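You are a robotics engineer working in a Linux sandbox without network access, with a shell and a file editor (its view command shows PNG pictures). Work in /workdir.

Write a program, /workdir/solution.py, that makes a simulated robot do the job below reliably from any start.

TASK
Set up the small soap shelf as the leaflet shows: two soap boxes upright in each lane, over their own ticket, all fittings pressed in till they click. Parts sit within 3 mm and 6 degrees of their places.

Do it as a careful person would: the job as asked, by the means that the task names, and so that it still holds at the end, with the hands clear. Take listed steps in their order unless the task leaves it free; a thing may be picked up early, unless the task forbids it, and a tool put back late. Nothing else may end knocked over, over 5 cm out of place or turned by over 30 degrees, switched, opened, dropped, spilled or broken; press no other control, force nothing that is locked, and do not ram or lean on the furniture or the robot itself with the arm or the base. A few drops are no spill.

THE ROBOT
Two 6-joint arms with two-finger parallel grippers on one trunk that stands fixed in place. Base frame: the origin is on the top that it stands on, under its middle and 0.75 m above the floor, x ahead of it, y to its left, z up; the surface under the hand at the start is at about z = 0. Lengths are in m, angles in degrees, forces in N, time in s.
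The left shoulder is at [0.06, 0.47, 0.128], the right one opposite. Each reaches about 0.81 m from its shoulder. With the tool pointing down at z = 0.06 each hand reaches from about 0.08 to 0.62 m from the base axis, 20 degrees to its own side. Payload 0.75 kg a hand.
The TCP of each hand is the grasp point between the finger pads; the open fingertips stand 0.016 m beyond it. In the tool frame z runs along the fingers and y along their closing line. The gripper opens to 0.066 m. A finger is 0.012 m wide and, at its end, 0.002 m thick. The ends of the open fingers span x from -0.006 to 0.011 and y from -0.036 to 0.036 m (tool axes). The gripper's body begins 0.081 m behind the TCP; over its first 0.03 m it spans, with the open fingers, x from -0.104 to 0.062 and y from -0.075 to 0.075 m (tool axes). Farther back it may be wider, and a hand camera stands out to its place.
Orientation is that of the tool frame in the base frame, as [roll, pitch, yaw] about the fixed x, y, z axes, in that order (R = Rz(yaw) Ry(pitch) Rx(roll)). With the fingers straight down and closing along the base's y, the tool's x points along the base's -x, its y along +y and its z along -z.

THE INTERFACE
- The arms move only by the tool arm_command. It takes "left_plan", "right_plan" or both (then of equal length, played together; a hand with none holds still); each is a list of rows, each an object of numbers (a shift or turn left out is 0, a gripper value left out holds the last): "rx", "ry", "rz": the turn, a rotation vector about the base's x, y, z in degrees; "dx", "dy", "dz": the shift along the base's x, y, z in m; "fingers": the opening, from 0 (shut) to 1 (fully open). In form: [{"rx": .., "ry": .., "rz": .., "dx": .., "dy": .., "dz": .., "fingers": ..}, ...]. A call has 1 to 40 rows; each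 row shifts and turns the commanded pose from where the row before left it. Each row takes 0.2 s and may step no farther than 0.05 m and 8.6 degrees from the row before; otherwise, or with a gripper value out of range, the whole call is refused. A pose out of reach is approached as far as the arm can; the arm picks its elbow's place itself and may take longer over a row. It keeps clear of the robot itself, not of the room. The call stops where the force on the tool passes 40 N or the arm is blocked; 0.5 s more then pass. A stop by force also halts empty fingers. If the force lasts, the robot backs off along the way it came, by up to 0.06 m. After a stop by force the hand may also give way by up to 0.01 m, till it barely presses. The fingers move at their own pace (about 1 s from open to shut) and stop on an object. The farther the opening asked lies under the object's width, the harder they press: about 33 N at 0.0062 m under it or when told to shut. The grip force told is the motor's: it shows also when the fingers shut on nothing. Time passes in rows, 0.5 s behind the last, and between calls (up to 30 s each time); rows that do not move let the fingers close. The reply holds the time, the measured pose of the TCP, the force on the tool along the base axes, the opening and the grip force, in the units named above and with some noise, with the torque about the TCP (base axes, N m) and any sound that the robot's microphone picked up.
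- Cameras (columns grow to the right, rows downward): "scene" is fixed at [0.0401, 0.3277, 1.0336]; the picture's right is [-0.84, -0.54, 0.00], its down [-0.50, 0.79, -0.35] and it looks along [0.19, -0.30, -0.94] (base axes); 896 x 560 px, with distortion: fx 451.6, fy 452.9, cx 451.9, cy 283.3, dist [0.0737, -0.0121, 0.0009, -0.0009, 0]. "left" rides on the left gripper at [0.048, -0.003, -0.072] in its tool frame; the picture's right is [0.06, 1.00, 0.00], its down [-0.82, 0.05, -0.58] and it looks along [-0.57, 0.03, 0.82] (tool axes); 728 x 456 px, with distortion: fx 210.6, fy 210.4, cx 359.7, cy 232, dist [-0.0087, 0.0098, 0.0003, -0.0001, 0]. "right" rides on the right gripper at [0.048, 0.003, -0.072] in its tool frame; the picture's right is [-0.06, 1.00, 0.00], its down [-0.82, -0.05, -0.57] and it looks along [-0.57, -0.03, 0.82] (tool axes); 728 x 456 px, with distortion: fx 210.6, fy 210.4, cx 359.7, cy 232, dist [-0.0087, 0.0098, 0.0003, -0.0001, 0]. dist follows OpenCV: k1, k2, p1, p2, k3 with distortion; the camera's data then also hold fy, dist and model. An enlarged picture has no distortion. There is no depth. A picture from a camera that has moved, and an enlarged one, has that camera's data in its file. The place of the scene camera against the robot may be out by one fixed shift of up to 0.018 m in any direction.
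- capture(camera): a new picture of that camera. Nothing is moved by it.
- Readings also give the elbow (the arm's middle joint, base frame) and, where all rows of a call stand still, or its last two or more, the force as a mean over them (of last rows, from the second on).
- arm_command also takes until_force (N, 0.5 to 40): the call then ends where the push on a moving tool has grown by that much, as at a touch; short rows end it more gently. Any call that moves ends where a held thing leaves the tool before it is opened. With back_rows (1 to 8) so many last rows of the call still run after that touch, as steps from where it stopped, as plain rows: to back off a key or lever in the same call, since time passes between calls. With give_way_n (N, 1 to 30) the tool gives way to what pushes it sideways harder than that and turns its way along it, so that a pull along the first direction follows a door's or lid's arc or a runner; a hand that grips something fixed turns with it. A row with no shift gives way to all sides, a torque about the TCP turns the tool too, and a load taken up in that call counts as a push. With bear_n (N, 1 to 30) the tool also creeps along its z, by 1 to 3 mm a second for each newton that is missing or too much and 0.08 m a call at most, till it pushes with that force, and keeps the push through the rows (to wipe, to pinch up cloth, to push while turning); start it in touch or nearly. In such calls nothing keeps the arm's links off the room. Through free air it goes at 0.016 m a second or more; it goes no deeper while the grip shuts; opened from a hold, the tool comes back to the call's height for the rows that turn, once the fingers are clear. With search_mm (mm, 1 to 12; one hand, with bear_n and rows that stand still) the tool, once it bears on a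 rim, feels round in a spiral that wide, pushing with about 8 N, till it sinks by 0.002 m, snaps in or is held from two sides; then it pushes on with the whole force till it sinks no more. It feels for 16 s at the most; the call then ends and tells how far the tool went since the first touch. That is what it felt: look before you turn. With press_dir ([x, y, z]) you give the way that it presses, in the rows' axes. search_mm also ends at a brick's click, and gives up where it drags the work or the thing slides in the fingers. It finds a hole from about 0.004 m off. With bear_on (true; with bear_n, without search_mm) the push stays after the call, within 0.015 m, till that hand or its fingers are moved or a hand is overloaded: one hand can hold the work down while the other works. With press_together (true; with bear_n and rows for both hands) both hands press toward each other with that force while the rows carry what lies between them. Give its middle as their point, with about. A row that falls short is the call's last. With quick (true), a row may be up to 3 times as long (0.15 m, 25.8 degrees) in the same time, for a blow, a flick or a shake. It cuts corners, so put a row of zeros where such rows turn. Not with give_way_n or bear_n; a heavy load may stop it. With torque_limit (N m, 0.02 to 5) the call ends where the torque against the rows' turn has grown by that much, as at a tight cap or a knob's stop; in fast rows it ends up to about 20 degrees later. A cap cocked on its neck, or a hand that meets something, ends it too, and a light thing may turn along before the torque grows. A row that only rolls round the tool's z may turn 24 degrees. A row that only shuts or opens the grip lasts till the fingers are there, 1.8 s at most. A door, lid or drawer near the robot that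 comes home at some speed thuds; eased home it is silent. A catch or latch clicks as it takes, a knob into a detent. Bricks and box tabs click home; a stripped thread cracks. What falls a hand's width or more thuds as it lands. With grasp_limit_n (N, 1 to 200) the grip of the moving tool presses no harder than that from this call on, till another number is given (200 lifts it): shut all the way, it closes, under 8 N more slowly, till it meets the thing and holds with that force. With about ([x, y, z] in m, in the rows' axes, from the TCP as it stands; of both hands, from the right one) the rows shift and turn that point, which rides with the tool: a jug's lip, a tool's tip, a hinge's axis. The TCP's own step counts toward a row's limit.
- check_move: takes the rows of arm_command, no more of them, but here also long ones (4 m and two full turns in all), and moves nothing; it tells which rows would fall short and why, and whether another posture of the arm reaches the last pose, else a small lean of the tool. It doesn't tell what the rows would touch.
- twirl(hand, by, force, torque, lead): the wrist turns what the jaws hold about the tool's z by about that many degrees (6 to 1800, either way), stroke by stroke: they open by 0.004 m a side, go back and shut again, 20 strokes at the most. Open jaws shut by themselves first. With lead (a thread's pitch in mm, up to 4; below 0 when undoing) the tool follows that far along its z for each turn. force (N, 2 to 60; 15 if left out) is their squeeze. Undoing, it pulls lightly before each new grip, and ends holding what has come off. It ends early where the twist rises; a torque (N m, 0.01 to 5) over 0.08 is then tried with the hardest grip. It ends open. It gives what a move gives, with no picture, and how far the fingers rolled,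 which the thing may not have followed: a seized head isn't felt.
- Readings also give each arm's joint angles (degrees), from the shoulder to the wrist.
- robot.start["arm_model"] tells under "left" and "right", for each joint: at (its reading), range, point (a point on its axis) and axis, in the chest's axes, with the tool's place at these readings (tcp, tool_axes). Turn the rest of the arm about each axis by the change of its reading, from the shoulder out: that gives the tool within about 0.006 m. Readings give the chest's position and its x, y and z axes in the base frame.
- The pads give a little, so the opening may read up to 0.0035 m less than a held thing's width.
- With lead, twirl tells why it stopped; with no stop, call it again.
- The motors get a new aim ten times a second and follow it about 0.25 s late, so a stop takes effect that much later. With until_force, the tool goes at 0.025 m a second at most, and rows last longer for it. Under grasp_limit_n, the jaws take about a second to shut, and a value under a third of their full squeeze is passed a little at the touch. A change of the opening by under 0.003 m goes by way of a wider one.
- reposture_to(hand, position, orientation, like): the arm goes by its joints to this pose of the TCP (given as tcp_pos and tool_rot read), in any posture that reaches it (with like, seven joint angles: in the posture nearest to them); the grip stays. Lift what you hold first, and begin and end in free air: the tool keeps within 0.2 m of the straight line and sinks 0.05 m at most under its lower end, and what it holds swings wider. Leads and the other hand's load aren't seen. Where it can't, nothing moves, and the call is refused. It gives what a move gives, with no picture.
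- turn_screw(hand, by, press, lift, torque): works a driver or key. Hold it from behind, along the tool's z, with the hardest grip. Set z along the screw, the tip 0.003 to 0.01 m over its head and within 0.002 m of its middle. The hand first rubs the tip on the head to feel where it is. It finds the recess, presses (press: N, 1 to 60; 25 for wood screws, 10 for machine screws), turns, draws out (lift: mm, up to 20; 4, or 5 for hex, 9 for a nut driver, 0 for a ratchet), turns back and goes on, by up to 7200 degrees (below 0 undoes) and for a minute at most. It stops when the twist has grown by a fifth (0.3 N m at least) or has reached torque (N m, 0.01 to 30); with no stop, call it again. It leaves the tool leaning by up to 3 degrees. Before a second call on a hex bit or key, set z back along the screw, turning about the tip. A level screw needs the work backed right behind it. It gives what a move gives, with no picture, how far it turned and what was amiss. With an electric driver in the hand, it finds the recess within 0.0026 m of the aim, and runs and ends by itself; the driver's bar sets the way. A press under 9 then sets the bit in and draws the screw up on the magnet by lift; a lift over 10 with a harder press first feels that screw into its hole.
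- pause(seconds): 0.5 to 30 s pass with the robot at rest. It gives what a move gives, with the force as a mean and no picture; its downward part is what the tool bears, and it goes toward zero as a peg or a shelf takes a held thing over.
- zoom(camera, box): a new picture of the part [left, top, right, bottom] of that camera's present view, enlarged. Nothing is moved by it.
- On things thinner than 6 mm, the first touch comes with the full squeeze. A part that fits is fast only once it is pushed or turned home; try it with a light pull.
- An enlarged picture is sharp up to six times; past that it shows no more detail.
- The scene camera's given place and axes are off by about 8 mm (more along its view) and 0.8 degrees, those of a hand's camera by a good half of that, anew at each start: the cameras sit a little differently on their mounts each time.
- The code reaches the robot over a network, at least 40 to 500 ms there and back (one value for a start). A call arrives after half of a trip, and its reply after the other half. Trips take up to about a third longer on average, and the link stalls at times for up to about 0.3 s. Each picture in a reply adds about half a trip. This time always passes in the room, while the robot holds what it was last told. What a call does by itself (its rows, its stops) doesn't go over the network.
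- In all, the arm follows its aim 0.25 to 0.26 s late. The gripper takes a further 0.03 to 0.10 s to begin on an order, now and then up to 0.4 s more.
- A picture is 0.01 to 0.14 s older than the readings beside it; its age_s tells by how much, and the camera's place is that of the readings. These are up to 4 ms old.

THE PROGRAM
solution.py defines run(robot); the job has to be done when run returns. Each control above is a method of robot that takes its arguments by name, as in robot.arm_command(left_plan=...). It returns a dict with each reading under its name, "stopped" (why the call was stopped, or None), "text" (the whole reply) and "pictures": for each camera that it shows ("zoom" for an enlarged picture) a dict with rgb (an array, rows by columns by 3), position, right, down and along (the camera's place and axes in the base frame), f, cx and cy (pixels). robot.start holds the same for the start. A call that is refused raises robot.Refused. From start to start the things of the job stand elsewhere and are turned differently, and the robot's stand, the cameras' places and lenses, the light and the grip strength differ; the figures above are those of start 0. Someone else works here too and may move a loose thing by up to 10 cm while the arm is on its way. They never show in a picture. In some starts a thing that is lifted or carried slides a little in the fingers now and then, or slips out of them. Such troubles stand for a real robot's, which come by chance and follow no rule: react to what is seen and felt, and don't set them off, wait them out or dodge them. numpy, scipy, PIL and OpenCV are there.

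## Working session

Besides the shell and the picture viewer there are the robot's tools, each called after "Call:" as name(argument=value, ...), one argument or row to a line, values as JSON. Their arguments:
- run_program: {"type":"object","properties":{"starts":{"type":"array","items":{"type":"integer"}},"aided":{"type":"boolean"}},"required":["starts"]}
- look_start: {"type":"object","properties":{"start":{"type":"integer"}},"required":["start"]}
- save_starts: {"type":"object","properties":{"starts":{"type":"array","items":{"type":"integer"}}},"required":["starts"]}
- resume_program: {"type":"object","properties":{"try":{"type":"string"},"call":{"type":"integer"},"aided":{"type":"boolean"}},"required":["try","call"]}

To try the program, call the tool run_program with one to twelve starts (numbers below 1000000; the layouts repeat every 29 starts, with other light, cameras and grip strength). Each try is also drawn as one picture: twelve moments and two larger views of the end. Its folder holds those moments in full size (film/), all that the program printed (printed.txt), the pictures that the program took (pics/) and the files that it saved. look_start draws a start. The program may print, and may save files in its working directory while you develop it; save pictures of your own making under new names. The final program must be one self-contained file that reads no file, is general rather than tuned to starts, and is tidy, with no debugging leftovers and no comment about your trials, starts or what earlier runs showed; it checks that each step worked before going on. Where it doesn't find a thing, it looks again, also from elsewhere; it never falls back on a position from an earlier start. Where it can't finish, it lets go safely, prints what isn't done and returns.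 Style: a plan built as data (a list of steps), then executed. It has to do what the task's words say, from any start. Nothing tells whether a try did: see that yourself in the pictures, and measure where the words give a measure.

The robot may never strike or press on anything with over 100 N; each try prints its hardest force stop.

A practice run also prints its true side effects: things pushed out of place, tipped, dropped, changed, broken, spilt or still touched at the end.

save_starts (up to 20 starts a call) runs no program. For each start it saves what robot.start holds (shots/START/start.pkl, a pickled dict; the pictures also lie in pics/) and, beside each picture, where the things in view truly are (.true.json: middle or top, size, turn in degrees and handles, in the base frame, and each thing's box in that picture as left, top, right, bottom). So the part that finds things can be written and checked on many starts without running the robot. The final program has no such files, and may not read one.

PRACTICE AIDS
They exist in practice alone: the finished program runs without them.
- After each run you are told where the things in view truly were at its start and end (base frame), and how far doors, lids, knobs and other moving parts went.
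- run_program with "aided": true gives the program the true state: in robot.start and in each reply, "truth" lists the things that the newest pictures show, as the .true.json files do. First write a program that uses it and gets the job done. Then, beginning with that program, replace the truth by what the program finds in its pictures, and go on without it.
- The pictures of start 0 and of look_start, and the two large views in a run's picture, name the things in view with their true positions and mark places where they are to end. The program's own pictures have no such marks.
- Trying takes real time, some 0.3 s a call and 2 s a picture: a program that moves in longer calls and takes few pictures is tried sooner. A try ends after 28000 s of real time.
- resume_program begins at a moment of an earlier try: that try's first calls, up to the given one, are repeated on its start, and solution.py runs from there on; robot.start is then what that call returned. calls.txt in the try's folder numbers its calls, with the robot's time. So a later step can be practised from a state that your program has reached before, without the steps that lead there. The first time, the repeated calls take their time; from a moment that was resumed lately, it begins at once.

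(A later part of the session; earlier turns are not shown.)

```bash
cd /workdir; wc -l src/*; cat src/0_head.txt; cat src/a_geometry.py src/b_parts.py
```

```text
    7 src/0_head.txt
  224 src/a_geometry.py
  182 src/b_parts.py
  274 src/c_vision.py
  228 src/d_arm.py
   72 src/e_base.py
  201 src/f_find.py
  131 src/g_world.py
  376 src/h_plan.py
  416 src/i_job.py
 2111 total
"""Sets up the small soap shelf as the leaflet shows.

PLAN lists the steps. The hand cameras find the base, which also calibrates the arms, and then the
parts. Each part is taken by whichever hand suits it, by way of a stop on the table where need be,
and is measured again in the fingers above its place. A fitting counts once it has clicked, a box
once it is seen to stand in its lane. After any trouble the hand gets clear, looks and tries again.
"""
import copy
import functools
import itertools
import math
import re
from dataclasses import dataclass

import cv2
import numpy as np
from scipy.optimize import least_squares
from scipy.spatial import ConvexHull, cKDTree
from scipy.spatial.transform import Rotation

MM = 1e-3
DEG = np.pi / 180


# ---------------------------------------------------------------- poses (4 x 4 matrices)

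def pose(position=(0, 0, 0), rotation=None):
    out = np.eye(4)
    out[:3, 3] = position
    if rotation is not None:
        out[:3, :3] = rotation
    return out


def rot_x(a):
    return np.array([[1, 0, 0], [0, np.cos(a), -np.sin(a)], [0, np.sin(a), np.cos(a)]])


def rot_y(a):
    return np.array([[np.cos(a), 0, np.sin(a)], [0, 1, 0], [-np.sin(a), 0, np.cos(a)]])


def rot_z(a):
    return np.array([[np.cos(a), -np.sin(a), 0], [np.sin(a), np.cos(a), 0], [0, 0, 1]])


def flat(x, y, yaw=0.0, z=0.0):
    return pose((x, y, z), rot_z(yaw))


def inverse(p):
    return pose(-p[:3, :3].T @ p[:3, 3], p[:3, :3].T)


def apply(p, points):
    return np.asarray(points) @ p[:3, :3].T + p[:3, 3]


def from_twist(t):
    """The pose that shifts by t[:3] and turns by the rotation vector t[3:]."""
    return pose(t[:3], cv2.Rodrigues(np.array(t[3:], float))[0])


def to_twist(p):
    return np.concatenate([p[:3, 3], rotation_vector(p[:3, :3])])


def rotation_vector(r):
    axis = np.array([r[2, 1] - r[1, 2], r[0, 2] - r[2, 0], r[1, 0] - r[0, 1]]) / 2
    sine, cosine = math.sqrt(axis @ axis), (r[0, 0] + r[1, 1] + r[2, 2] - 1) / 2
    if cosine < -0.9:
        return Rotation.from_matrix(r).as_rotvec()
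    return axis * math.atan2(sine, cosine) / max(sine, 1e-15)


def turn_between(a, b):
    """The rotation vector, in the common frame, that turns pose a into pose b."""
    return rotation_vector(b[:3, :3] @ a[:3, :3].T)


def between(a, b, share):
    return a @ from_twist(to_twist(inverse(a) @ b) * share)


def yaw_of(p):
    return np.arctan2(p[1, 0], p[0, 0])


def wrap(a):
    return (a + np.pi) % (2 * np.pi) - np.pi


def unit(v):
    return v / np.maximum(np.linalg.norm(v, axis=-1, keepdims=True), 1e-12)


def shifted(p, shift):
    return pose(p[:3, 3] + shift, p[:3, :3])


def raised(p, height):
    return shifted(p, (0, 0, height))


def apart(a, b):
    """Distance and angle between two poses."""
    t = to_twist(inverse(a) @ b)
    return np.linalg.norm(t[:3]), np.linalg.norm(t[3:])


# ---------------------------------------------------------------- solids

class Solid:
    """The convex hull of some corners (mm), with edges rounded by a radius (mm)."""

    def __init__(self, corners, rounding=0.0):
        self.corners = np.array(corners, float) * MM
        self.rounding = rounding * MM
        hull = ConvexHull(self.corners)
        _, first, face = np.unique(np.round(hull.equations * [1, 1, 1, 100], 4) + 0.0, axis=0,
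                                   return_index=True, return_inverse=True)
        face = face.ravel()
        self.normals, self.offsets = hull.equations[first, :3], hull.equations[first, 3]
        self.edges = []
        for i, others in enumerate(hull.neighbors):
            for k, j in enumerate(others):
                if j > i and face[i] != face[j]:
                    a, b = self.corners[np.delete(hull.simplices[i], k)]
                    self.edges.append((a, b, self.normals[face[i]], self.normals[face[j]]))

    def distance(self, points):
        """A lower bound of each point's distance from the solid; negative inside."""
        return (points @ self.normals.T + self.offsets).max(-1)

    def entry(self, origin, rays, grow=0.0):
        """How far along each ray (in lengths of it) the solid begins; inf for a miss."""
        rate = rays @ self.normals.T
        rate = np.where(np.abs(rate) < 1e-12, 1e-12, rate)
        at = -(self.normals @ origin + self.offsets - grow) / rate
        enter = np.where(rate < 0, at, -np.inf).max(1)
        leave = np.where(rate > 0, at, np.inf).min(1)
        return np.where((enter < leave) & (leave > 0), enter, np.inf)


def block(xs, ys, zs, rounding=0.0):
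    return Solid(list(itertools.product(xs, ys, zs)), rounding)


def prism(profile, span, axis, rounding=0.0):
    """A profile in the two other axes, drawn along one axis."""
    return Solid([np.insert(np.array(p, float), axis, s) for p in profile for s in span], rounding)


def arc(centre, radius, begin, end, count):
    a = np.linspace(begin, end, count) * DEG
    return [tuple(p) for p in np.c_[np.cos(a), np.sin(a)] * radius + centre]


def both(half):
    return -half, half


class Shape:
    """A rigid thing made of solids."""

    def __init__(self, solids, spacing=1.5 * MM):
        self.solids = solids
        self.corners = np.vstack([s.corners for s in solids])
        self.middle = (self.corners.min(0) + self.corners.max(0)) / 2
        self.half = self.corners.max(0) - self.middle
        self.radius = np.linalg.norm(self.corners - self.middle, axis=1).max()
        samples = []
        for solid in solids:
            for a, b, na, nb in solid.edges:
                count = int(np.linalg.norm(b - a) / spacing + 0.5)
                for k in range(count):
                    samples.append(np.r_[a + (b - a) * (k + 0.5) / count, unit(b - a), na, nb,
                                         solid.rounding])
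        self.samples = np.array(samples)
        self.points = np.vstack([self.corners, self.samples[:, :3]])

    def distance(self, points):
        return np.min([s.distance(points) for s in self.solids], axis=0)

    def nearest(self, points, far):
        """The distance of the nearest of some points, up to far."""
        near = points[(np.abs(points - self.middle) < self.half + far).all(1)]
        return min(self.distance(near).min(), far) if len(near) else far

    def entry(self, origin, rays, grow=0.0):
        return np.min([s.entry(origin, rays, grow) for s in self.solids], axis=0)

    def rests(self):
        """The poses in which it can lie on the table, the upright one first."""
        low, high = self.corners.min(0), self.corners.max(0)
        cells = np.stack(np.meshgrid(*(np.arange(a + MM / 2, b, MM) for a, b in zip(low, high))), -1)
        cells = cells.reshape(-1, 3)
        centre = cells[self.distance(cells) < 0].mean(0)
        hull, found = Solid(self.corners / MM), []
        for down, offset in sorted(zip(hull.normals, hull.offsets), key=lambda face: face[0][2]):
            height = -offset - down @ centre
            across = unit(np.cross(down, np.eye(3)[np.abs(down).argmin()]))
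            axes = np.array([across, np.cross(across, down), -down])
            foot = centre + down * height + np.array(arc((0, 0), 0.2 * height, 0, 315, 8)) @ axes[:2]
            if hull.distance(foot).max() < 0.05 * MM:
                found.append(pose(-axes @ (centre + down * height), axes) if found else np.eye(4))
        return found

    def outline(self, eye):
        """Points on the silhouette seen from eye, and the outward direction at each."""
        sight = eye - self.samples[:, :3]
        rim = (self.samples[:, 6:9] * sight).sum(1) * (self.samples[:, 9:12] * sight).sum(1) < 0
        point, along, na, nb, rounding = np.split(self.samples[rim], (3, 6, 9, 12), axis=1)
        out = unit(np.cross(along, sight[rim]))
        out *= np.sign((out * (na + nb)).sum(1))[:, None]
        point = point + rounding * (out - (na + nb) / (1 + (na * nb).sum(1))[:, None])
        shown = self.entry(eye, point - eye) > 1 - 2.5 * MM / np.linalg.norm(point - eye, axis=1)
        keep = shown & np.isinf(self.entry(eye, point + out * 0.9 * MM - eye))
        return point[keep], out[keep]


def gap(first, second, far=0.03):
    """About how far apart two placed shapes are, up to far; negative where they overlap."""
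    least = far
    for (shape, placed), (other, where) in ((first, second), (second, first)):
        relative = inverse(where) @ placed
        if np.linalg.norm(apply(relative, shape.middle) - other.middle) > shape.radius + other.radius + far:
            break
        least = min(least, other.nearest(apply(relative, shape.points), far))
    return least
# ---------------------------------------------------------------- the kit (mm)
# Each part has its origin under its middle and its front toward -y; so has the base.

@dataclass(frozen=True)
class Grip:
    axis: int               # of the part, along which the fingers close
    tips: tuple             # where the middle between the fingertips goes
    width: float            # of the part there
    opening: float          # of the fingers on the way in
    cost: float = 0.0
    along: tuple = (0, 0, -1)       # how the fingers point, give or take a tilt

    @property
    def least(self):
        """The opening under which shut fingers are empty."""
        return self.width - min(4, 0.8 * self.width)


@dataclass(frozen=True, eq=False)
class Kind:
    name: str
    colour: str
    count: int
    shape: Shape
    grips: list
    two_faced: bool         # whether it is the same after half a turn

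    def traces(self, eye):
        return [(*self.shape.outline(eye), self.colour)]

    @property
    def height(self):
        return self.shape.corners[:, 2].max() / MM

    def rests(self):
        """The ways in which it can lie that look different."""
        found = []
        for rest in self.shape.rests:
            up = rest[2, :3]
            twins = [up * (-1, -1, 1)] * self.two_faced + [-up] * (len(self.shape.corners) == 8)
            if not any(np.allclose(twin, other[2, :3], atol=0.01) for twin in twins for other in found):
                found.append(rest)
        return found


@dataclass(eq=False)
class Thing:
    kind: Kind
    pose: np.ndarray
    fitted: bool = False    # whether it is in its place on the shelf

    @property
    def body(self):
        return self.kind.shape, self.pose

    @property
    def middle(self):
        return apply(self.pose, self.kind.shape.middle)

    @property
    def upright(self):
        return self.pose[2, 2] > 0.99


ROUND = 0.6
LANES = {"lavender": -84, "olive": 0, "orange": 84}
DIVIDER = Kind(
    "divider", "white", 4,
    Shape([block(both(7), both(58), (0, 7), ROUND),
           prism([(-58, 6), (58, 6)] + arc((48, 36), 10, 0, 90, 4) + arc((-48, 36), 10, 90, 180, 4),
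                 both(1.5), 0, ROUND)]),
    [Grip(0, (0, y, 18), 3, 22, abs(y) / 30) for y in (0, -15, 15, -30, 30)], True)
FENCE = Kind(
    "front fence", "blue", 3,
    Shape([block(both(26), both(7), (0, 7), ROUND), block(both(34), both(1.5), (7, 27), ROUND)]),
    [Grip(1, (x, 0, 11), 3, 22, abs(x) / 15) for x in (0, -12, 12)], True)
STOP = Kind(
    "back stop", "red", 3,
    Shape([block(both(22), both(14), (0, 7), ROUND), block(both(22), (-14, -11), (6, 56), ROUND),
           prism([(-12, 6), (14, 6), (14, 40), (-12, 53)], both(2), 0, ROUND)]),
    [Grip(0, (0, 7.5, 29), 4, 20), Grip(0, (0, 9, 37), 4, 20, 0.5), Grip(1, (0, 0, 26), 28, 46, 1.5),
     Grip(1, (-14, -12.5, 40), 3, 22, 1.5), Grip(1, (14, -12.5, 40), 3, 22, 1.5)], False)
FLAG = Kind(
    "flag", "yellow", 1,
    Shape([block(both(10), both(10), (0, 18), ROUND), block(both(3.9), both(3), (17, 64), ROUND),
           prism(arc((0, 82.5), 21.6, 0, 340, 18), both(1.5), 1)]),
    [Grip(1, (0, 0, 36), 6, 24), Grip(0, (0, 0, 30), 7.8, 26, 1)], True)
BOXES = {colour: Kind(
    colour + " box", colour, 2, Shape([block(both(37.8), both(14.8), (0, 51.9), ROUND)]),
    [*(Grip(1, (x, 0, z), 30, 46, abs(x) / 12 + (z - 30) / 20) for x in (0, -12, 12) for z in (30, 38)),
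     Grip(1, (0, 0, 22), 30, 46, 0, (0, 0, 1)),
     *(Grip(2, (0, 0, 26), 52, 66, 0, (0, y, 0)) for y in (-1, 1))], True) for colour in LANES}
TICKETS = {colour: Kind(
    colour + " ticket", colour, 1,
    Shape([prism([(-8, 0), (8, 0), (8, 31), (3, 31), (-8, 9)], both(27), 0, ROUND)]),
    [Grip(0, (0, 1, 12), 54, 66), *(Grip(1, (x, 0, 5), 16, 32, 2) for x in (0, -15, 15))], False) for colour in LANES}
KINDS = [*BOXES.values(), DIVIDER, FLAG, STOP, FENCE, *TICKETS.values()]

FLOOR, SEAT, DECK, CHAMFER = 13, 14, 21, 2.5
PLATE = Shape([block(both(152), both(82), (FLOOR, DECK))], spacing=4 * MM)
BASE = Shape([block(both(156), both(86), (0, FLOOR)), *PLATE.solids], spacing=4 * MM)


# ---------------------------------------------------------------- the plan, as the leaflet shows it

@dataclass(frozen=True, eq=False)
class Step:
    kind: Kind
    place: tuple            # of the part in the base's frame
    slot: tuple             # width and length of the slot that it clicks into, if any
    way: list               # poses that lead it there, in the frame of that place
    release: float = None   # by how much the fingers open, if not as wide as they came

    @property
    def seat(self):
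        return pose(np.array(self.place) * MM)

    def opening(self, grip):
        return grip.width + self.release if self.release else grip.opening

    def __str__(self):
        return f"the {self.kind.name} at {self.place[0]}, {self.place[1]} mm on the base"


def way(*stops):
    return [pose(np.array((0, back, up)) * MM) for back, up in stops]


# There is no room for a finger between two boxes: the rear one goes in leaning back on its heel.
ON_HEEL = pose((0, 15 * MM, 0), rot_x(-12 * DEG)) @ pose((0, -15 * MM, 0))
FROM_ABOVE = way((0, 52), (-0.4, 20), (-0.4, 11), (-0.4, 0))
FROM_BEHIND = way((9, 66), (8, 22), (-0.5, 11), (0, 0))
INTO_LANE = way((3, 60), (2, 44), (1.5, 28), (0.5, 10), (0, 0))
LEANING = [ON_HEEL @ stop for stop in way((0, 62), (0, 46), (0, 28), (0, 10), (0, 0))]

PLAN = [
    *(Step(DIVIDER, (u, 14, SEAT), (15, 117), FROM_ABOVE) for u in (-126, -42, 42, 126)),
    *(Step(FENCE, (u, -36, SEAT), (53, 15), FROM_ABOVE) for u in LANES.values()),
    *(Step(BOXES[colour], (u, -18.6, DECK), None, INTO_LANE, 8) for colour, u in LANES.items()),
    *(Step(BOXES[colour], (u, 13.5, DECK), None, LEANING, 4) for colour, u in LANES.items()),
    *(Step(STOP, (u, 44.4, SEAT), (45, 29), FROM_BEHIND, 10) for u in LANES.values()),
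    *(Step(TICKETS[colour], (u, -64.7, SEAT), (55, 16.2), FROM_ABOVE) for colour, u in LANES.items()),
    Step(FLAG, (134, -65, SEAT), (21, 21), FROM_ABOVE, 10),
]
SLOTS = [step.place[:2] + step.slot for step in PLAN if step.slot]


# ---------------------------------------------------------------- how the base looks

def slot_outline(slot, eye):
    """The border of what an eye sees of a slot's light floor."""
    middle, half, eye = np.array(slot[:2]), np.array(slot[2:]) / 2, eye / MM
    sides = {}
    for axis, sign in itertools.product((0, 1), (-1, 1)):
        edges = [(middle[axis] + sign * (half[axis] + more), z)
                 for more, z in ((0, FLOOR), (0, DECK - CHAMFER), (CHAMFER, DECK))]
        shade = [eye[axis] + (at - eye[axis]) * (eye[2] - FLOOR) / (eye[2] - z) for at, z in edges]
        inner = int(np.argmin(np.array(shade) * sign))
        sides[axis, sign] = (*edges[inner], shade[inner])
    spans = [(sides[axis, -1][2], sides[axis, 1][2]) for axis in (0, 1)]
    if min(high - low for low, high in spans) < 4:
        return np.zeros((0, 3)), np.zeros((0, 3))
    points, outs = [], []
    for (axis, sign), (at, z, _) in sides.items():
        low, high = spans[1 - axis]
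        run = np.linspace(low + 2, high - 2, int((high - low) / 3.5) + 1)
        point = np.full((len(run), 3), float(z))
        point[:, axis] = at
        point[:, 1 - axis] = eye[1 - axis] + (run - eye[1 - axis]) * (eye[2] - z) / (eye[2] - FLOOR)
        out = unit(np.cross(np.eye(3)[1 - axis], eye - point))
        points.append(point * MM)
        outs.append(out * np.sign(out[:, axis:axis + 1] * sign))
    return np.vstack(points), np.vstack(outs)


def base_traces(slots):
    """The outlines of the base's dark plate and of these empty slots."""
    def traces(eye):
        point, out = PLATE.outline(eye)
        return [(point, -out, "bright")] + [(*slot_outline(slot, eye), "bright") for slot in slots]
    return traces
```

```bash
cd /workdir; cat src/d_arm.py
```

```text
# ---------------------------------------------------------------- an arm

class Trouble(Exception):
    """Something did not go as it should; the step is tried again."""


class NoWay(Trouble):
    """A move cannot be made, and was not begun."""


SHOULDER = np.array([0.06, 0.47, 0.128])
UPPER_ARM, FOREARM, HAND = np.array([0.05955, 0, 0.3]), 0.3, 0.1997
TOOL_AXES = rot_y(np.pi / 2)
LOWEST = np.array([-25, -45, 26, -100, 15, -168]) * DEG
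HIGHEST = np.array([140, 66, 165, 100, 120, 168]) * DEG
STIFFNESS = np.array([43, 265, 227, 10, 37, 10])                  # N m per radian
FULL_OPENING, FINGERTIP = 66, 16                                  # mm
TIPS = np.array([3.75, 0, FINGERTIP]) * MM                        # their middle, in the tool's frame
PARKED = np.array([12, -8, 84, 0, 104, 0]) * DEG
BODY = [block(both(26), both(76), (-116, -81)), block((26, 64), both(12), (-98, -70)),
        block((-104, -26), both(32), (-150, -81)), block(both(38), both(38), (-235, -116))]


def finger(opening, side, grow=0.0):
    sections = ((FINGERTIP + grow, -1.5, 9, 0, 2), (-34, -18.5, 20, 4, 23), (-56, -27, 24, 6, 29),
                (-81, -22, 18, 8, 29))
    return Solid([(x, side * (opening / 2 + y), z) for z, back, front, inner, outer in sections
                  for x in (back - grow, front + grow) for y in (inner - grow, outer + grow)])


@functools.lru_cache(None)
def fingers(opening, grow=0.0):
    return Shape([finger(opening, side, grow) for side in (-1, 1)], spacing=4 * MM)


@functools.lru_cache(None)
def gripper(opening):
    return Shape(fingers(opening).solids + BODY, spacing=5 * MM)


def pointing_down(yaw, tilt=0.0, lean=0.0):
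    """Tool axes with the camera facing yaw, and the fingers tilted that way and leant aside."""
    return rot_z(yaw) @ rot_y(-tilt) @ rot_x(lean) @ np.diag([-1.0, 1, -1])


def dead_band(q):
    """The motor aims at which weight and friction leave an arm at rest: their middle and half range."""
    lever = UPPER_ARM[2] * math.sin(q[1] + 0.2) + FOREARM * math.sin(q[1] + q[2])
    return (q - np.array([0, 3.8 * lever, 0, 0, 0, 0]) * DEG,
            np.array([0.15, 0.23 + 1.8 * lever, 0.42, 0.1, 0.18, 0.13]) * DEG)


class Arm:
    """Joint angles here are true ones: the readings plus the offsets that calibration finds."""

    def __init__(self, robot, side):
        self.robot, self.side = robot, side
        self.sign = 1 if side == "right" else -1
        self.shoulder = SHOULDER * [1, -self.sign, 1]
        self.given_mount = pose(rotation=rot_z(0.06 * self.sign)) @ pose(
            (0.0476, 0, -0.0723), rot_z(np.pi / 2) @ rot_x(-35.1 * DEG))
        self.mount, self.offsets = self.given_mount, np.zeros(6)
        self.gains = np.ones(3)
        self.clicks = []            # what it has heard: "snap" as a fitting takes, "pop" as one lets go
        self.looked = []            # the postures in which it has taken a look round
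        self.note(robot.start)
        self.aim = dead_band(self.read)[0]

    # kinematics

    def elbow(self, q):
        """The elbow's axis, and the corner where the upper arm bends towards it."""
        turn = rot_z(self.sign * q[0]) @ rot_y(q[1])
        return self.shoulder + turn @ UPPER_ARM, self.shoulder + turn[:, 2] * UPPER_ARM[2]

    def forward(self, q):
        turn = rot_z(self.sign * q[0]) @ rot_y(q[1])
        elbow = self.shoulder + turn @ UPPER_ARM
        turn = turn @ rot_y(q[2] - np.pi / 2)
        wrist = elbow + turn[:, 0] * FOREARM
        turn = turn @ rot_x(self.sign * q[3]) @ rot_y(q[4]) @ rot_x(self.sign * q[5])
        return pose(wrist + turn[:, 0] * HAND, turn @ TOOL_AXES)

    def backward(self, tool):
        axes = tool[:3, :3] @ TOOL_AXES.T
        x, y, z = tool[:3, 3] - axes[:, 0] * HAND - self.shoulder
        upper, bend = math.hypot(*UPPER_ARM[::2]), math.atan2(*UPPER_ARM[::2])
        far = min(max(math.sqrt(x * x + y * y + z * z), 0.02), upper + FOREARM - 1e-9)
        shoulder = (math.atan2(math.hypot(x, y), z) - bend
                    - math.acos((upper ** 2 + far ** 2 - FOREARM ** 2) / (2 * upper * far)))
        elbow = bend + math.acos((far ** 2 - upper ** 2 - FOREARM ** 2) / (2 * upper * FOREARM))
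        waist = math.atan2(y, x)
        m = (rot_z(waist) @ rot_y(shoulder + elbow - np.pi / 2)).T @ axes
        return np.array([self.sign * waist, shoulder, elbow, self.sign * math.atan2(m[1, 0], -m[2, 0]),
                         math.acos(min(m[0, 0], 1)), self.sign * math.atan2(m[0, 1], m[0, 2])])

    def spare(self, q):
        """How far a posture is from the nearest joint limit; below zero beyond it."""
        read = q - self.offsets
        return min((read - LOWEST).min(), (HIGHEST - read).min())

    def posture(self, tool):
        q = self.backward(tool)
        if self.spare(q) < -5 * DEG:
            raise Trouble(f"out of the {self.side} arm's reach")
        return q

    def jacobian(self, q):
        here = self.forward(q)
        moved = [self.forward(q + step) for step in np.eye(6) * 1e-5]
        return np.array([np.r_[m[:3, 3] - here[:3, 3], turn_between(here, m)] for m in moved]).T / 1e-5

    def sparing(self, q, shoulder):
        """A posture with the shoulder left at an angle, if a slight tilt of the fingers makes up for it."""
        axis = rot_z(self.sign * q[0])[:, 1]
        rates = np.linalg.solve(self.jacobian(q), np.r_[np.cross(self.forward(q)[:3, 2] * 0.02, axis), axis])
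        return q + rates * (shoulder - q[1]) / rates[1] if abs(shoulder - q[1]) < abs(rates[1]) * DEG else q

    # readings

    def note(self, reply):
        self.reply = reply
        turn = Rotation.from_euler("xyz", reply[self.side + "_tool_rot"], degrees=True)
        self.read = self.backward(pose(reply[self.side + "_tcp_pos"], turn.as_matrix()))
        self.force = np.array(reply[self.side + "_force"])
        self.opening = reply[self.side + "_gripper_width"] / MM
        self.clicks += re.findall("snap|pop", reply.get("text", "").partition("heard:")[2])

    @property
    def clicked(self):
        return self.clicks[-1:] == ["snap"]

    @property
    def joints(self):
        return self.read + self.offsets

    @property
    def tool(self):
        return self.forward(self.joints)

    def look(self):
        view = View(self.robot.capture(camera=self.side)["pictures"][self.side], self.gains)
        view.read = self.read = self.backward(view.pose @ inverse(self.given_mount))
        view.arm, view.opening = self, self.opening
        self.locate(view)
        return view

    def locate(self, view):
        """Give a picture its true pose, and blind it where the fingers are."""
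        view.tool = self.forward(view.read + self.offsets)
        view.pose = view.tool @ self.mount
        grow = 5.0 if self.mount is self.given_mount else 1.5
        view.blind = view.empty | (view.paint([(fingers(round(view.opening), grow), view.tool)]) > 0)

    # moves

    def rows(self, aims, pace):
        rows, last = [], self.forward(self.aim)
        for begin, end in zip([self.aim] + aims, aims):
            for count in itertools.count(max(1, int(np.abs(end - begin).max() / (12 * DEG)))):
                poses = [last] + [self.forward(begin + (end - begin) * (k + 1) / count)
                                  for k in range(count)]
                steps = np.array([np.r_[b[:3, 3] - a[:3, 3], turn_between(a, b) / DEG]
                                  for a, b in zip(poses, poses[1:])])
                if (np.linalg.norm(steps[:, :3], axis=1).max() <= pace
                        and np.linalg.norm(steps[:, 3:], axis=1).max() <= 8.4):
                    break
            rows += [dict(zip(("dx", "dy", "dz", "rx", "ry", "rz"), map(float, s))) for s in steps]
            last = poses[-1]
        return rows

    def command(self, rows):
        for first in range(0, len(rows), 40):
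            self.note(self.robot.arm_command(**{self.side + "_plan": rows[first:first + 40]}))
            if self.reply["stopped"]:
                self.aim = self.read
                raise Trouble(self.reply["stopped"].partition(";")[0])

    def go(self, path, opening=None, pace=0.04, touching=False):
        """Move through some postures, aiming each joint as far beyond them as its friction needs."""
        at, aims = self.read, []
        middle, half = dead_band(at)
        slack = np.clip((self.aim - middle) / half, -1, 1)
        for q in path:
            shoulder = at[1] + self.offsets[1]
            if (q[1] - shoulder) * slack[1] < 0:
                q = self.sparing(q, shoulder)
            step = q - self.offsets - at
            moves = np.abs(step) > 0.08 * DEG
            at, slack = at + step * moves, np.where(moves, np.sign(step), slack)
            middle, half = dead_band(at)
            aims.append(middle + half * slack)
        rows = self.rows(aims, pace) + [{"dz": 0.0}] * (3 if pace > 0.03 else 1)
        if opening is not None:
            rows[0]["fingers"] = opening / FULL_OPENING
        self.command(rows)
        self.aim = aims[-1] if touching else aims[-1] + 0.6 * (self.read - at)

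    def push(self, force):
        """Aim deeper against something, so that the force on it grows straight down."""
        aim = self.aim - self.jacobian(self.joints)[2] * force / STIFFNESS
        self.command(self.rows([aim], 0.004))
        self.aim = aim

    def relax(self, force=0.0):
        """Stop pushing, but for a little force straight down, without moving."""
        middle, half = dead_band(self.read)
        aim = np.clip(self.aim, middle - half, middle + half) - self.jacobian(self.joints)[2] * force / STIFFNESS
        self.command(self.rows([aim], 0.01))
        self.aim = aim

    def release(self, opening):
        """Open the fingers just as the last of the push fades."""
        aim = dead_band(self.read)[0]
        self.command(self.rows([aim], 0.04) + [{"fingers": opening / FULL_OPENING}])
        self.aim = aim

    def line(self, *goals, start=None):
        """The postures along straight lines through some tool poses."""
        path, last = [], self.tool if start is None else start
        for goal in goals:
            count = int(apart(last, goal)[0] / 0.02) + 1
            path += [self.posture(between(last, goal, (k + 1) / count)) for k in range(count)]
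            last = goal
        return path

    def set_fingers(self, opening):
        self.command([{"fingers": opening / FULL_OPENING}])
```

```bash
cd /workdir; cat src/f_find.py
```

```text
# ---------------------------------------------------------------- finding loose parts

SURE = 0.86                 # a score that leaves no doubt


def nearest_views(views, point, count=8):
    """The pictures that show a point from nearest."""
    near = sorted((view for view in views if view.sees(view.project(point))),
                  key=lambda view: np.linalg.norm(view.pose[:3, 3] - point))
    return [view for view in near[:count] if np.linalg.norm(view.pose[:3, 3] - point) < 0.55]


def blobs(view, colour, fixed, things, on_table=True):
    """Patches of a colour that nothing known explains, each with how promising it is."""
    unknown = ~grown(view.paint([thing.body for thing in things] + fixed * (colour == "white")), 3)
    patch = cv2.morphologyEx(np.uint8(view.mask(colour) & unknown), cv2.MORPH_CLOSE, np.ones((3, 3)))
    count, labels, stats, centres = cv2.connectedComponentsWithStats(patch)
    for k in np.flatnonzero(stats[1:, 4] > 25) + 1:
        at = view.ground(centres[k], 0.02)
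        far = np.linalg.norm(at - view.pose[:3, 3])
        pixel = far / view.focal[0] * view.rays(centres[k]).dot(view.rays(centres[k])) ** -0.75
        free = all(shape.distance(apply(inverse(placed), at + (0, 0, 0.01))) > 0 for shape, placed in fixed)
        if free and far < 0.5 and 1e-4 < stats[k, 4] * pixel ** 2 < 0.012:
            blob = labels == k
            round_it = view.mask("table")[grown(blob, 5) & ~grown(blob, 2)].mean()
            if round_it > 0.15 or not on_table:
                yield round_it - 2 * far, view, blob, centres[k]


def guesses(view, blob, centre, kinds, floor=0.0, count=4):
    """The things, resting at some height, whose silhouettes fit a blob best."""
    x, y, wide, high = cv2.boundingRect(np.uint8(blob))
    half = int(0.9 * max(wide, high)) + 6
    corner, scale = np.int32(centre) - half, 32 / half
    window = np.array([[scale, 0, 0], [0, scale, 0]]) - np.c_[np.zeros((2, 2)), (corner - 0.5) * scale + 0.5]
    own, table = (cv2.warpAffine(np.float32(m), window, (64, 64)) for m in (blob, view.mask("table")))
    found = []
    for kind in kinds:
        for rest in kind.rests:
            middle = apply(rest, kind.shape.middle) + (0, 0, floor)
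            at = view.ground(centre, middle[2])
            options = []
            for yaw in np.arange(0, 180 if kind.two_faced and rest is kind.rests[0] else 360, 12) * DEG:
                placed = flat(*at[:2], yaw, floor) @ pose(middle * (-1, -1, 0)) @ rest
                shade = np.float32(view.paint([(kind.shape, placed)], corner, (64, 64), scale))
                hit, miss = (cv2.matchTemplate(np.pad(m, 10), shade, cv2.TM_CCORR) for m in (own, table))
                overlap = hit / (own.sum() + 0.7 * miss + 0.3 * (shade.sum() - hit))
                row, column = np.unravel_index(overlap.argmax(), overlap.shape)
                moved = view.ground(centre + (np.array([column, row]) - 10) / scale, middle[2]) - at
                options.append((overlap.max(), Thing(kind, shifted(placed, moved))))
            values = np.array([value for value, _ in options])
            peaks = (values >= np.roll(values, 1)) & (values >= np.roll(values, -1))
            found += [(value + 0.08 * (rest is kind.rests[0]), thing)
                      for (value, thing), peak in zip(options, peaks) if peak and value > 0.45]
    return [thing for _, thing in sorted(found, key=lambda item: -item[0])[:count]]


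def agreement(views, thing, others, unseen=0.0):
    """How well the pictures bear a thing out, from 0 to 1; near to unseen where others hide it."""
    near = [other.body for other in others if np.linalg.norm(other.middle - thing.middle) < 0.2]
    scores, weights = [], []
    for view in views:
        pixels = view.project(apply(thing.pose, thing.kind.shape.corners))
        low, high = np.clip(np.int32([pixels.min(0) - 12, pixels.max(0) + 12]), 0, view.size)
        if (high - low).min() < 4:
            continue
        window = np.s_[low[1]:high[1], low[0]:high[0]]
        far = np.linalg.norm(thing.middle - view.pose[:3, 3])
        shown = ~view.blind[window] & ~grown(view.paint(near, low, high - low), 1)
        shade = view.paint([thing.body], low, high - low) > 0
        step = int(np.clip(MM * view.focal[0] / far, 1, 3))
        inside, ring = shade & shown, grown(shade, 4 * step) & ~grown(shade, step) & shown
        if inside.sum() > 20 and ring.any():
            own, table = view.mask(thing.kind.colour)[window], view.mask("table")[window]
            hit, miss = own[inside].mean(), table[inside].mean()
            scores.append(hit / (0.3 + 0.7 * (hit + miss)) * (1 - 0.8 * own[ring].mean()))
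            weights.append(inside.sum() / shade.sum() / far)
    return (np.dot(scores, weights) + 0.5 * unseen) / (sum(weights) + 0.5)


def best_guess(views, patch, kinds, things):
    """The thing that explains a blob best in all the pictures, and its score."""
    best = (0.0, None)
    for thing in guesses(*patch, kinds):
        near = nearest_views(views, thing.middle)
        if agreement(near, thing, things) > 0.2:
            for reach, turn, step in ((21, 12, 3), (9, 3, 1.5)):
                thing.pose = slide_to_edges(near, thing.kind.traces, thing.pose, (),
                                            reach * MM, turn * DEG, step * MM)
            score = agreement(near, thing, things) + 0.03 * thing.upright
            best = max(best, (score, thing), key=lambda item: item[0])
    return best


def wanting(things):
    return [kind for kind in KINDS if sum(thing.kind is kind for thing in things) < kind.count]


def find_things(views, fixed, others, least=0.65):
    """The parts that the pictures show besides the others, each with its score."""
    found, doubtful = {}, {}

    def keep(thing, score):
        if all(gap(thing.body, body) > -5 * MM for body in fixed + [t.body for t in [*others, *found]]):
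            found[thing] = score

    for colour in dict.fromkeys(kind.colour for kind in KINDS):
        patches = [patch for view in views for patch in blobs(view, colour, fixed, others)]
        tried = np.zeros((0, 3))
        for _, view, blob, centre in sorted(patches, key=lambda patch: -patch[0]):
            things, at = [*others, *found], view.ground(centre, 0.02)
            if (grown(view.paint([thing.body for thing in things]), 3)[blob].mean() > 0.5
                    or (np.linalg.norm(tried - at, axis=1) < 0.05).sum() > 3):
                continue
            score, thing = best_guess(views, (view, blob, centre),
                                      [kind for kind in KINDS if kind.colour == colour], things)
            if score > SURE:
                keep(thing, score)
            else:
                tried = np.vstack([tried, at])
                if score > least:
                    doubtful[thing] = score
    for thing in sorted(doubtful, key=doubtful.get, reverse=True):
        things = [*others, *found]
        if thing.kind in wanting(things) and agreement(nearest_views(views, thing.middle), thing, things) > least:
            keep(thing, doubtful[thing])
    return found


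# ---------------------------------------------------------------- finding a part that has moved or fallen

def tumbled(views, eye, guess, things):
    """Poses like a guess for a thing that may lean on others or lie on top of them, with their scores."""
    kind, middle, ray = guess.kind, guess.kind.shape.middle, guess.middle - eye
    start = max((Thing(kind, shifted(guess.pose, ray * up / ray[2])) for up in np.arange(-0.01, 0.05, 0.01)),
                key=lambda thing: agreement(views, thing, things))
    if agreement(views, start, things) < 0.3:
        return
    hiders = [thing for thing in things if np.linalg.norm(thing.middle - start.middle) < 0.15]
    for tilt in [(0, 0), *arc((0, 0), 30 * DEG, 0, 270, 4)]:
        axis = np.r_[tilt, 0] @ start.pose[:3, :3]
        tilted = start.pose @ pose(middle) @ from_twist(np.r_[0, 0, 0, axis]) @ pose(-middle)
        fit = fit_edges(views, kind.traces, tilted, spread(20 * MM, 30 * DEG, about=middle), hiders,
                        (14, 14, 10, 7, 5, 3, 2, 1.5))
        thing = Thing(kind, fit.pose)
        yield (agreement(views, thing, things) + fit.support) / 2, thing


def settled(thing):
    """The same thing at rest on the table, if it very nearly is."""
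    shape = thing.kind.shape
    for rest in shape.rests:
        up = thing.pose[:3, :3] @ rest[2, :3]
        placed = pose(thing.middle) @ from_twist(np.r_[0, 0, 0, np.cross(up, (0, 0, 1))])
        placed = placed @ pose(rotation=thing.pose[:3, :3]) @ pose(-shape.middle)
        lowest = apply(placed, shape.corners)[:, 2].min()
        if up[2] > math.cos(6 * DEG) and abs(lowest) < 5 * MM:
            return Thing(thing.kind, raised(placed, -lowest))
    return thing


def right_way_up(views, box):
    """A box turned over if its label tells so: the bold name stands in the label's upper half."""
    across, heights = np.meshgrid(np.arange(-16, 17, 2), np.arange(5, 47.1, 0.5))
    evidence = 0.5 * box.pose[2, 2]
    for view in views:
        face = np.full_like(heights, 15 * np.sign(apply(inverse(box.pose), view.pose[:3, 3])[1]))
        pixels = view.project(apply(box.pose, np.dstack([across, face, heights]) * MM))
        if view.sees(pixels).all():
            pale = sample(view.rgb, pixels).min(2).mean(1)
            blank = cv2.morphologyEx(pale[None], cv2.MORPH_CLOSE, np.ones((1, 21)))[0]
            above = heights[:, 0] - heights[np.convolve(blank, np.ones(51), "same").argmax(), 0]
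            evidence += (blank - pale) @ (np.clip(above / 3, -1, 1) * (abs(above) < 11)) / (blank.max() + 1)
    over = pose(2 * box.kind.shape.middle, rot_y(np.pi))
    return box if evidence > 0 else Thing(box.kind, box.pose @ over)


def find_fallen(views, fixed, others, kind):
    """A part of some kind that the pictures show besides the others, however it lies; none if in doubt."""
    best, tried = (0.66, None), np.zeros((0, 3))
    patches = [patch for view in views for patch in blobs(view, kind.colour, fixed, others, on_table=False)]
    for _, view, blob, centre in sorted(patches, key=lambda patch: -patch[0]):
        at = view.ground(centre, 0.02)
        if best[0] < 0.82 and len(tried) < 12 and (np.linalg.norm(tried - at, axis=1) < 0.05).sum() < 3:
            tried = np.vstack([tried, at])
            on_base = gap((kind.shape, pose(at)), fixed[-1]) < 0
            for guess in guesses(view, blob, centre, [kind], 0.04 * on_base):
                for score, thing in tumbled(nearest_views(views, guess.middle), view.pose[:3, 3], guess, others):
                    DEV.tumbled(thing, score)
                    if score > best[0] and all(gap(thing.body, other.body) > -5 * MM for other in others):
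                        best = (score, settled(thing))
    return best[1]


def find_changes(views, fixed, others):
    """The parts that have been moved or have fallen. Boxes are apt to end up leaning on something."""
    found = [thing for thing, score in find_things(views, fixed, others).items()
             if score > SURE or thing.kind not in BOXES.values()]
    for kind in wanting(others + found):
        found += filter(None, [find_fallen(views, fixed, others + found, kind)])
    return [right_way_up(views, thing) if thing.kind in BOXES.values() else thing for thing in found]
```

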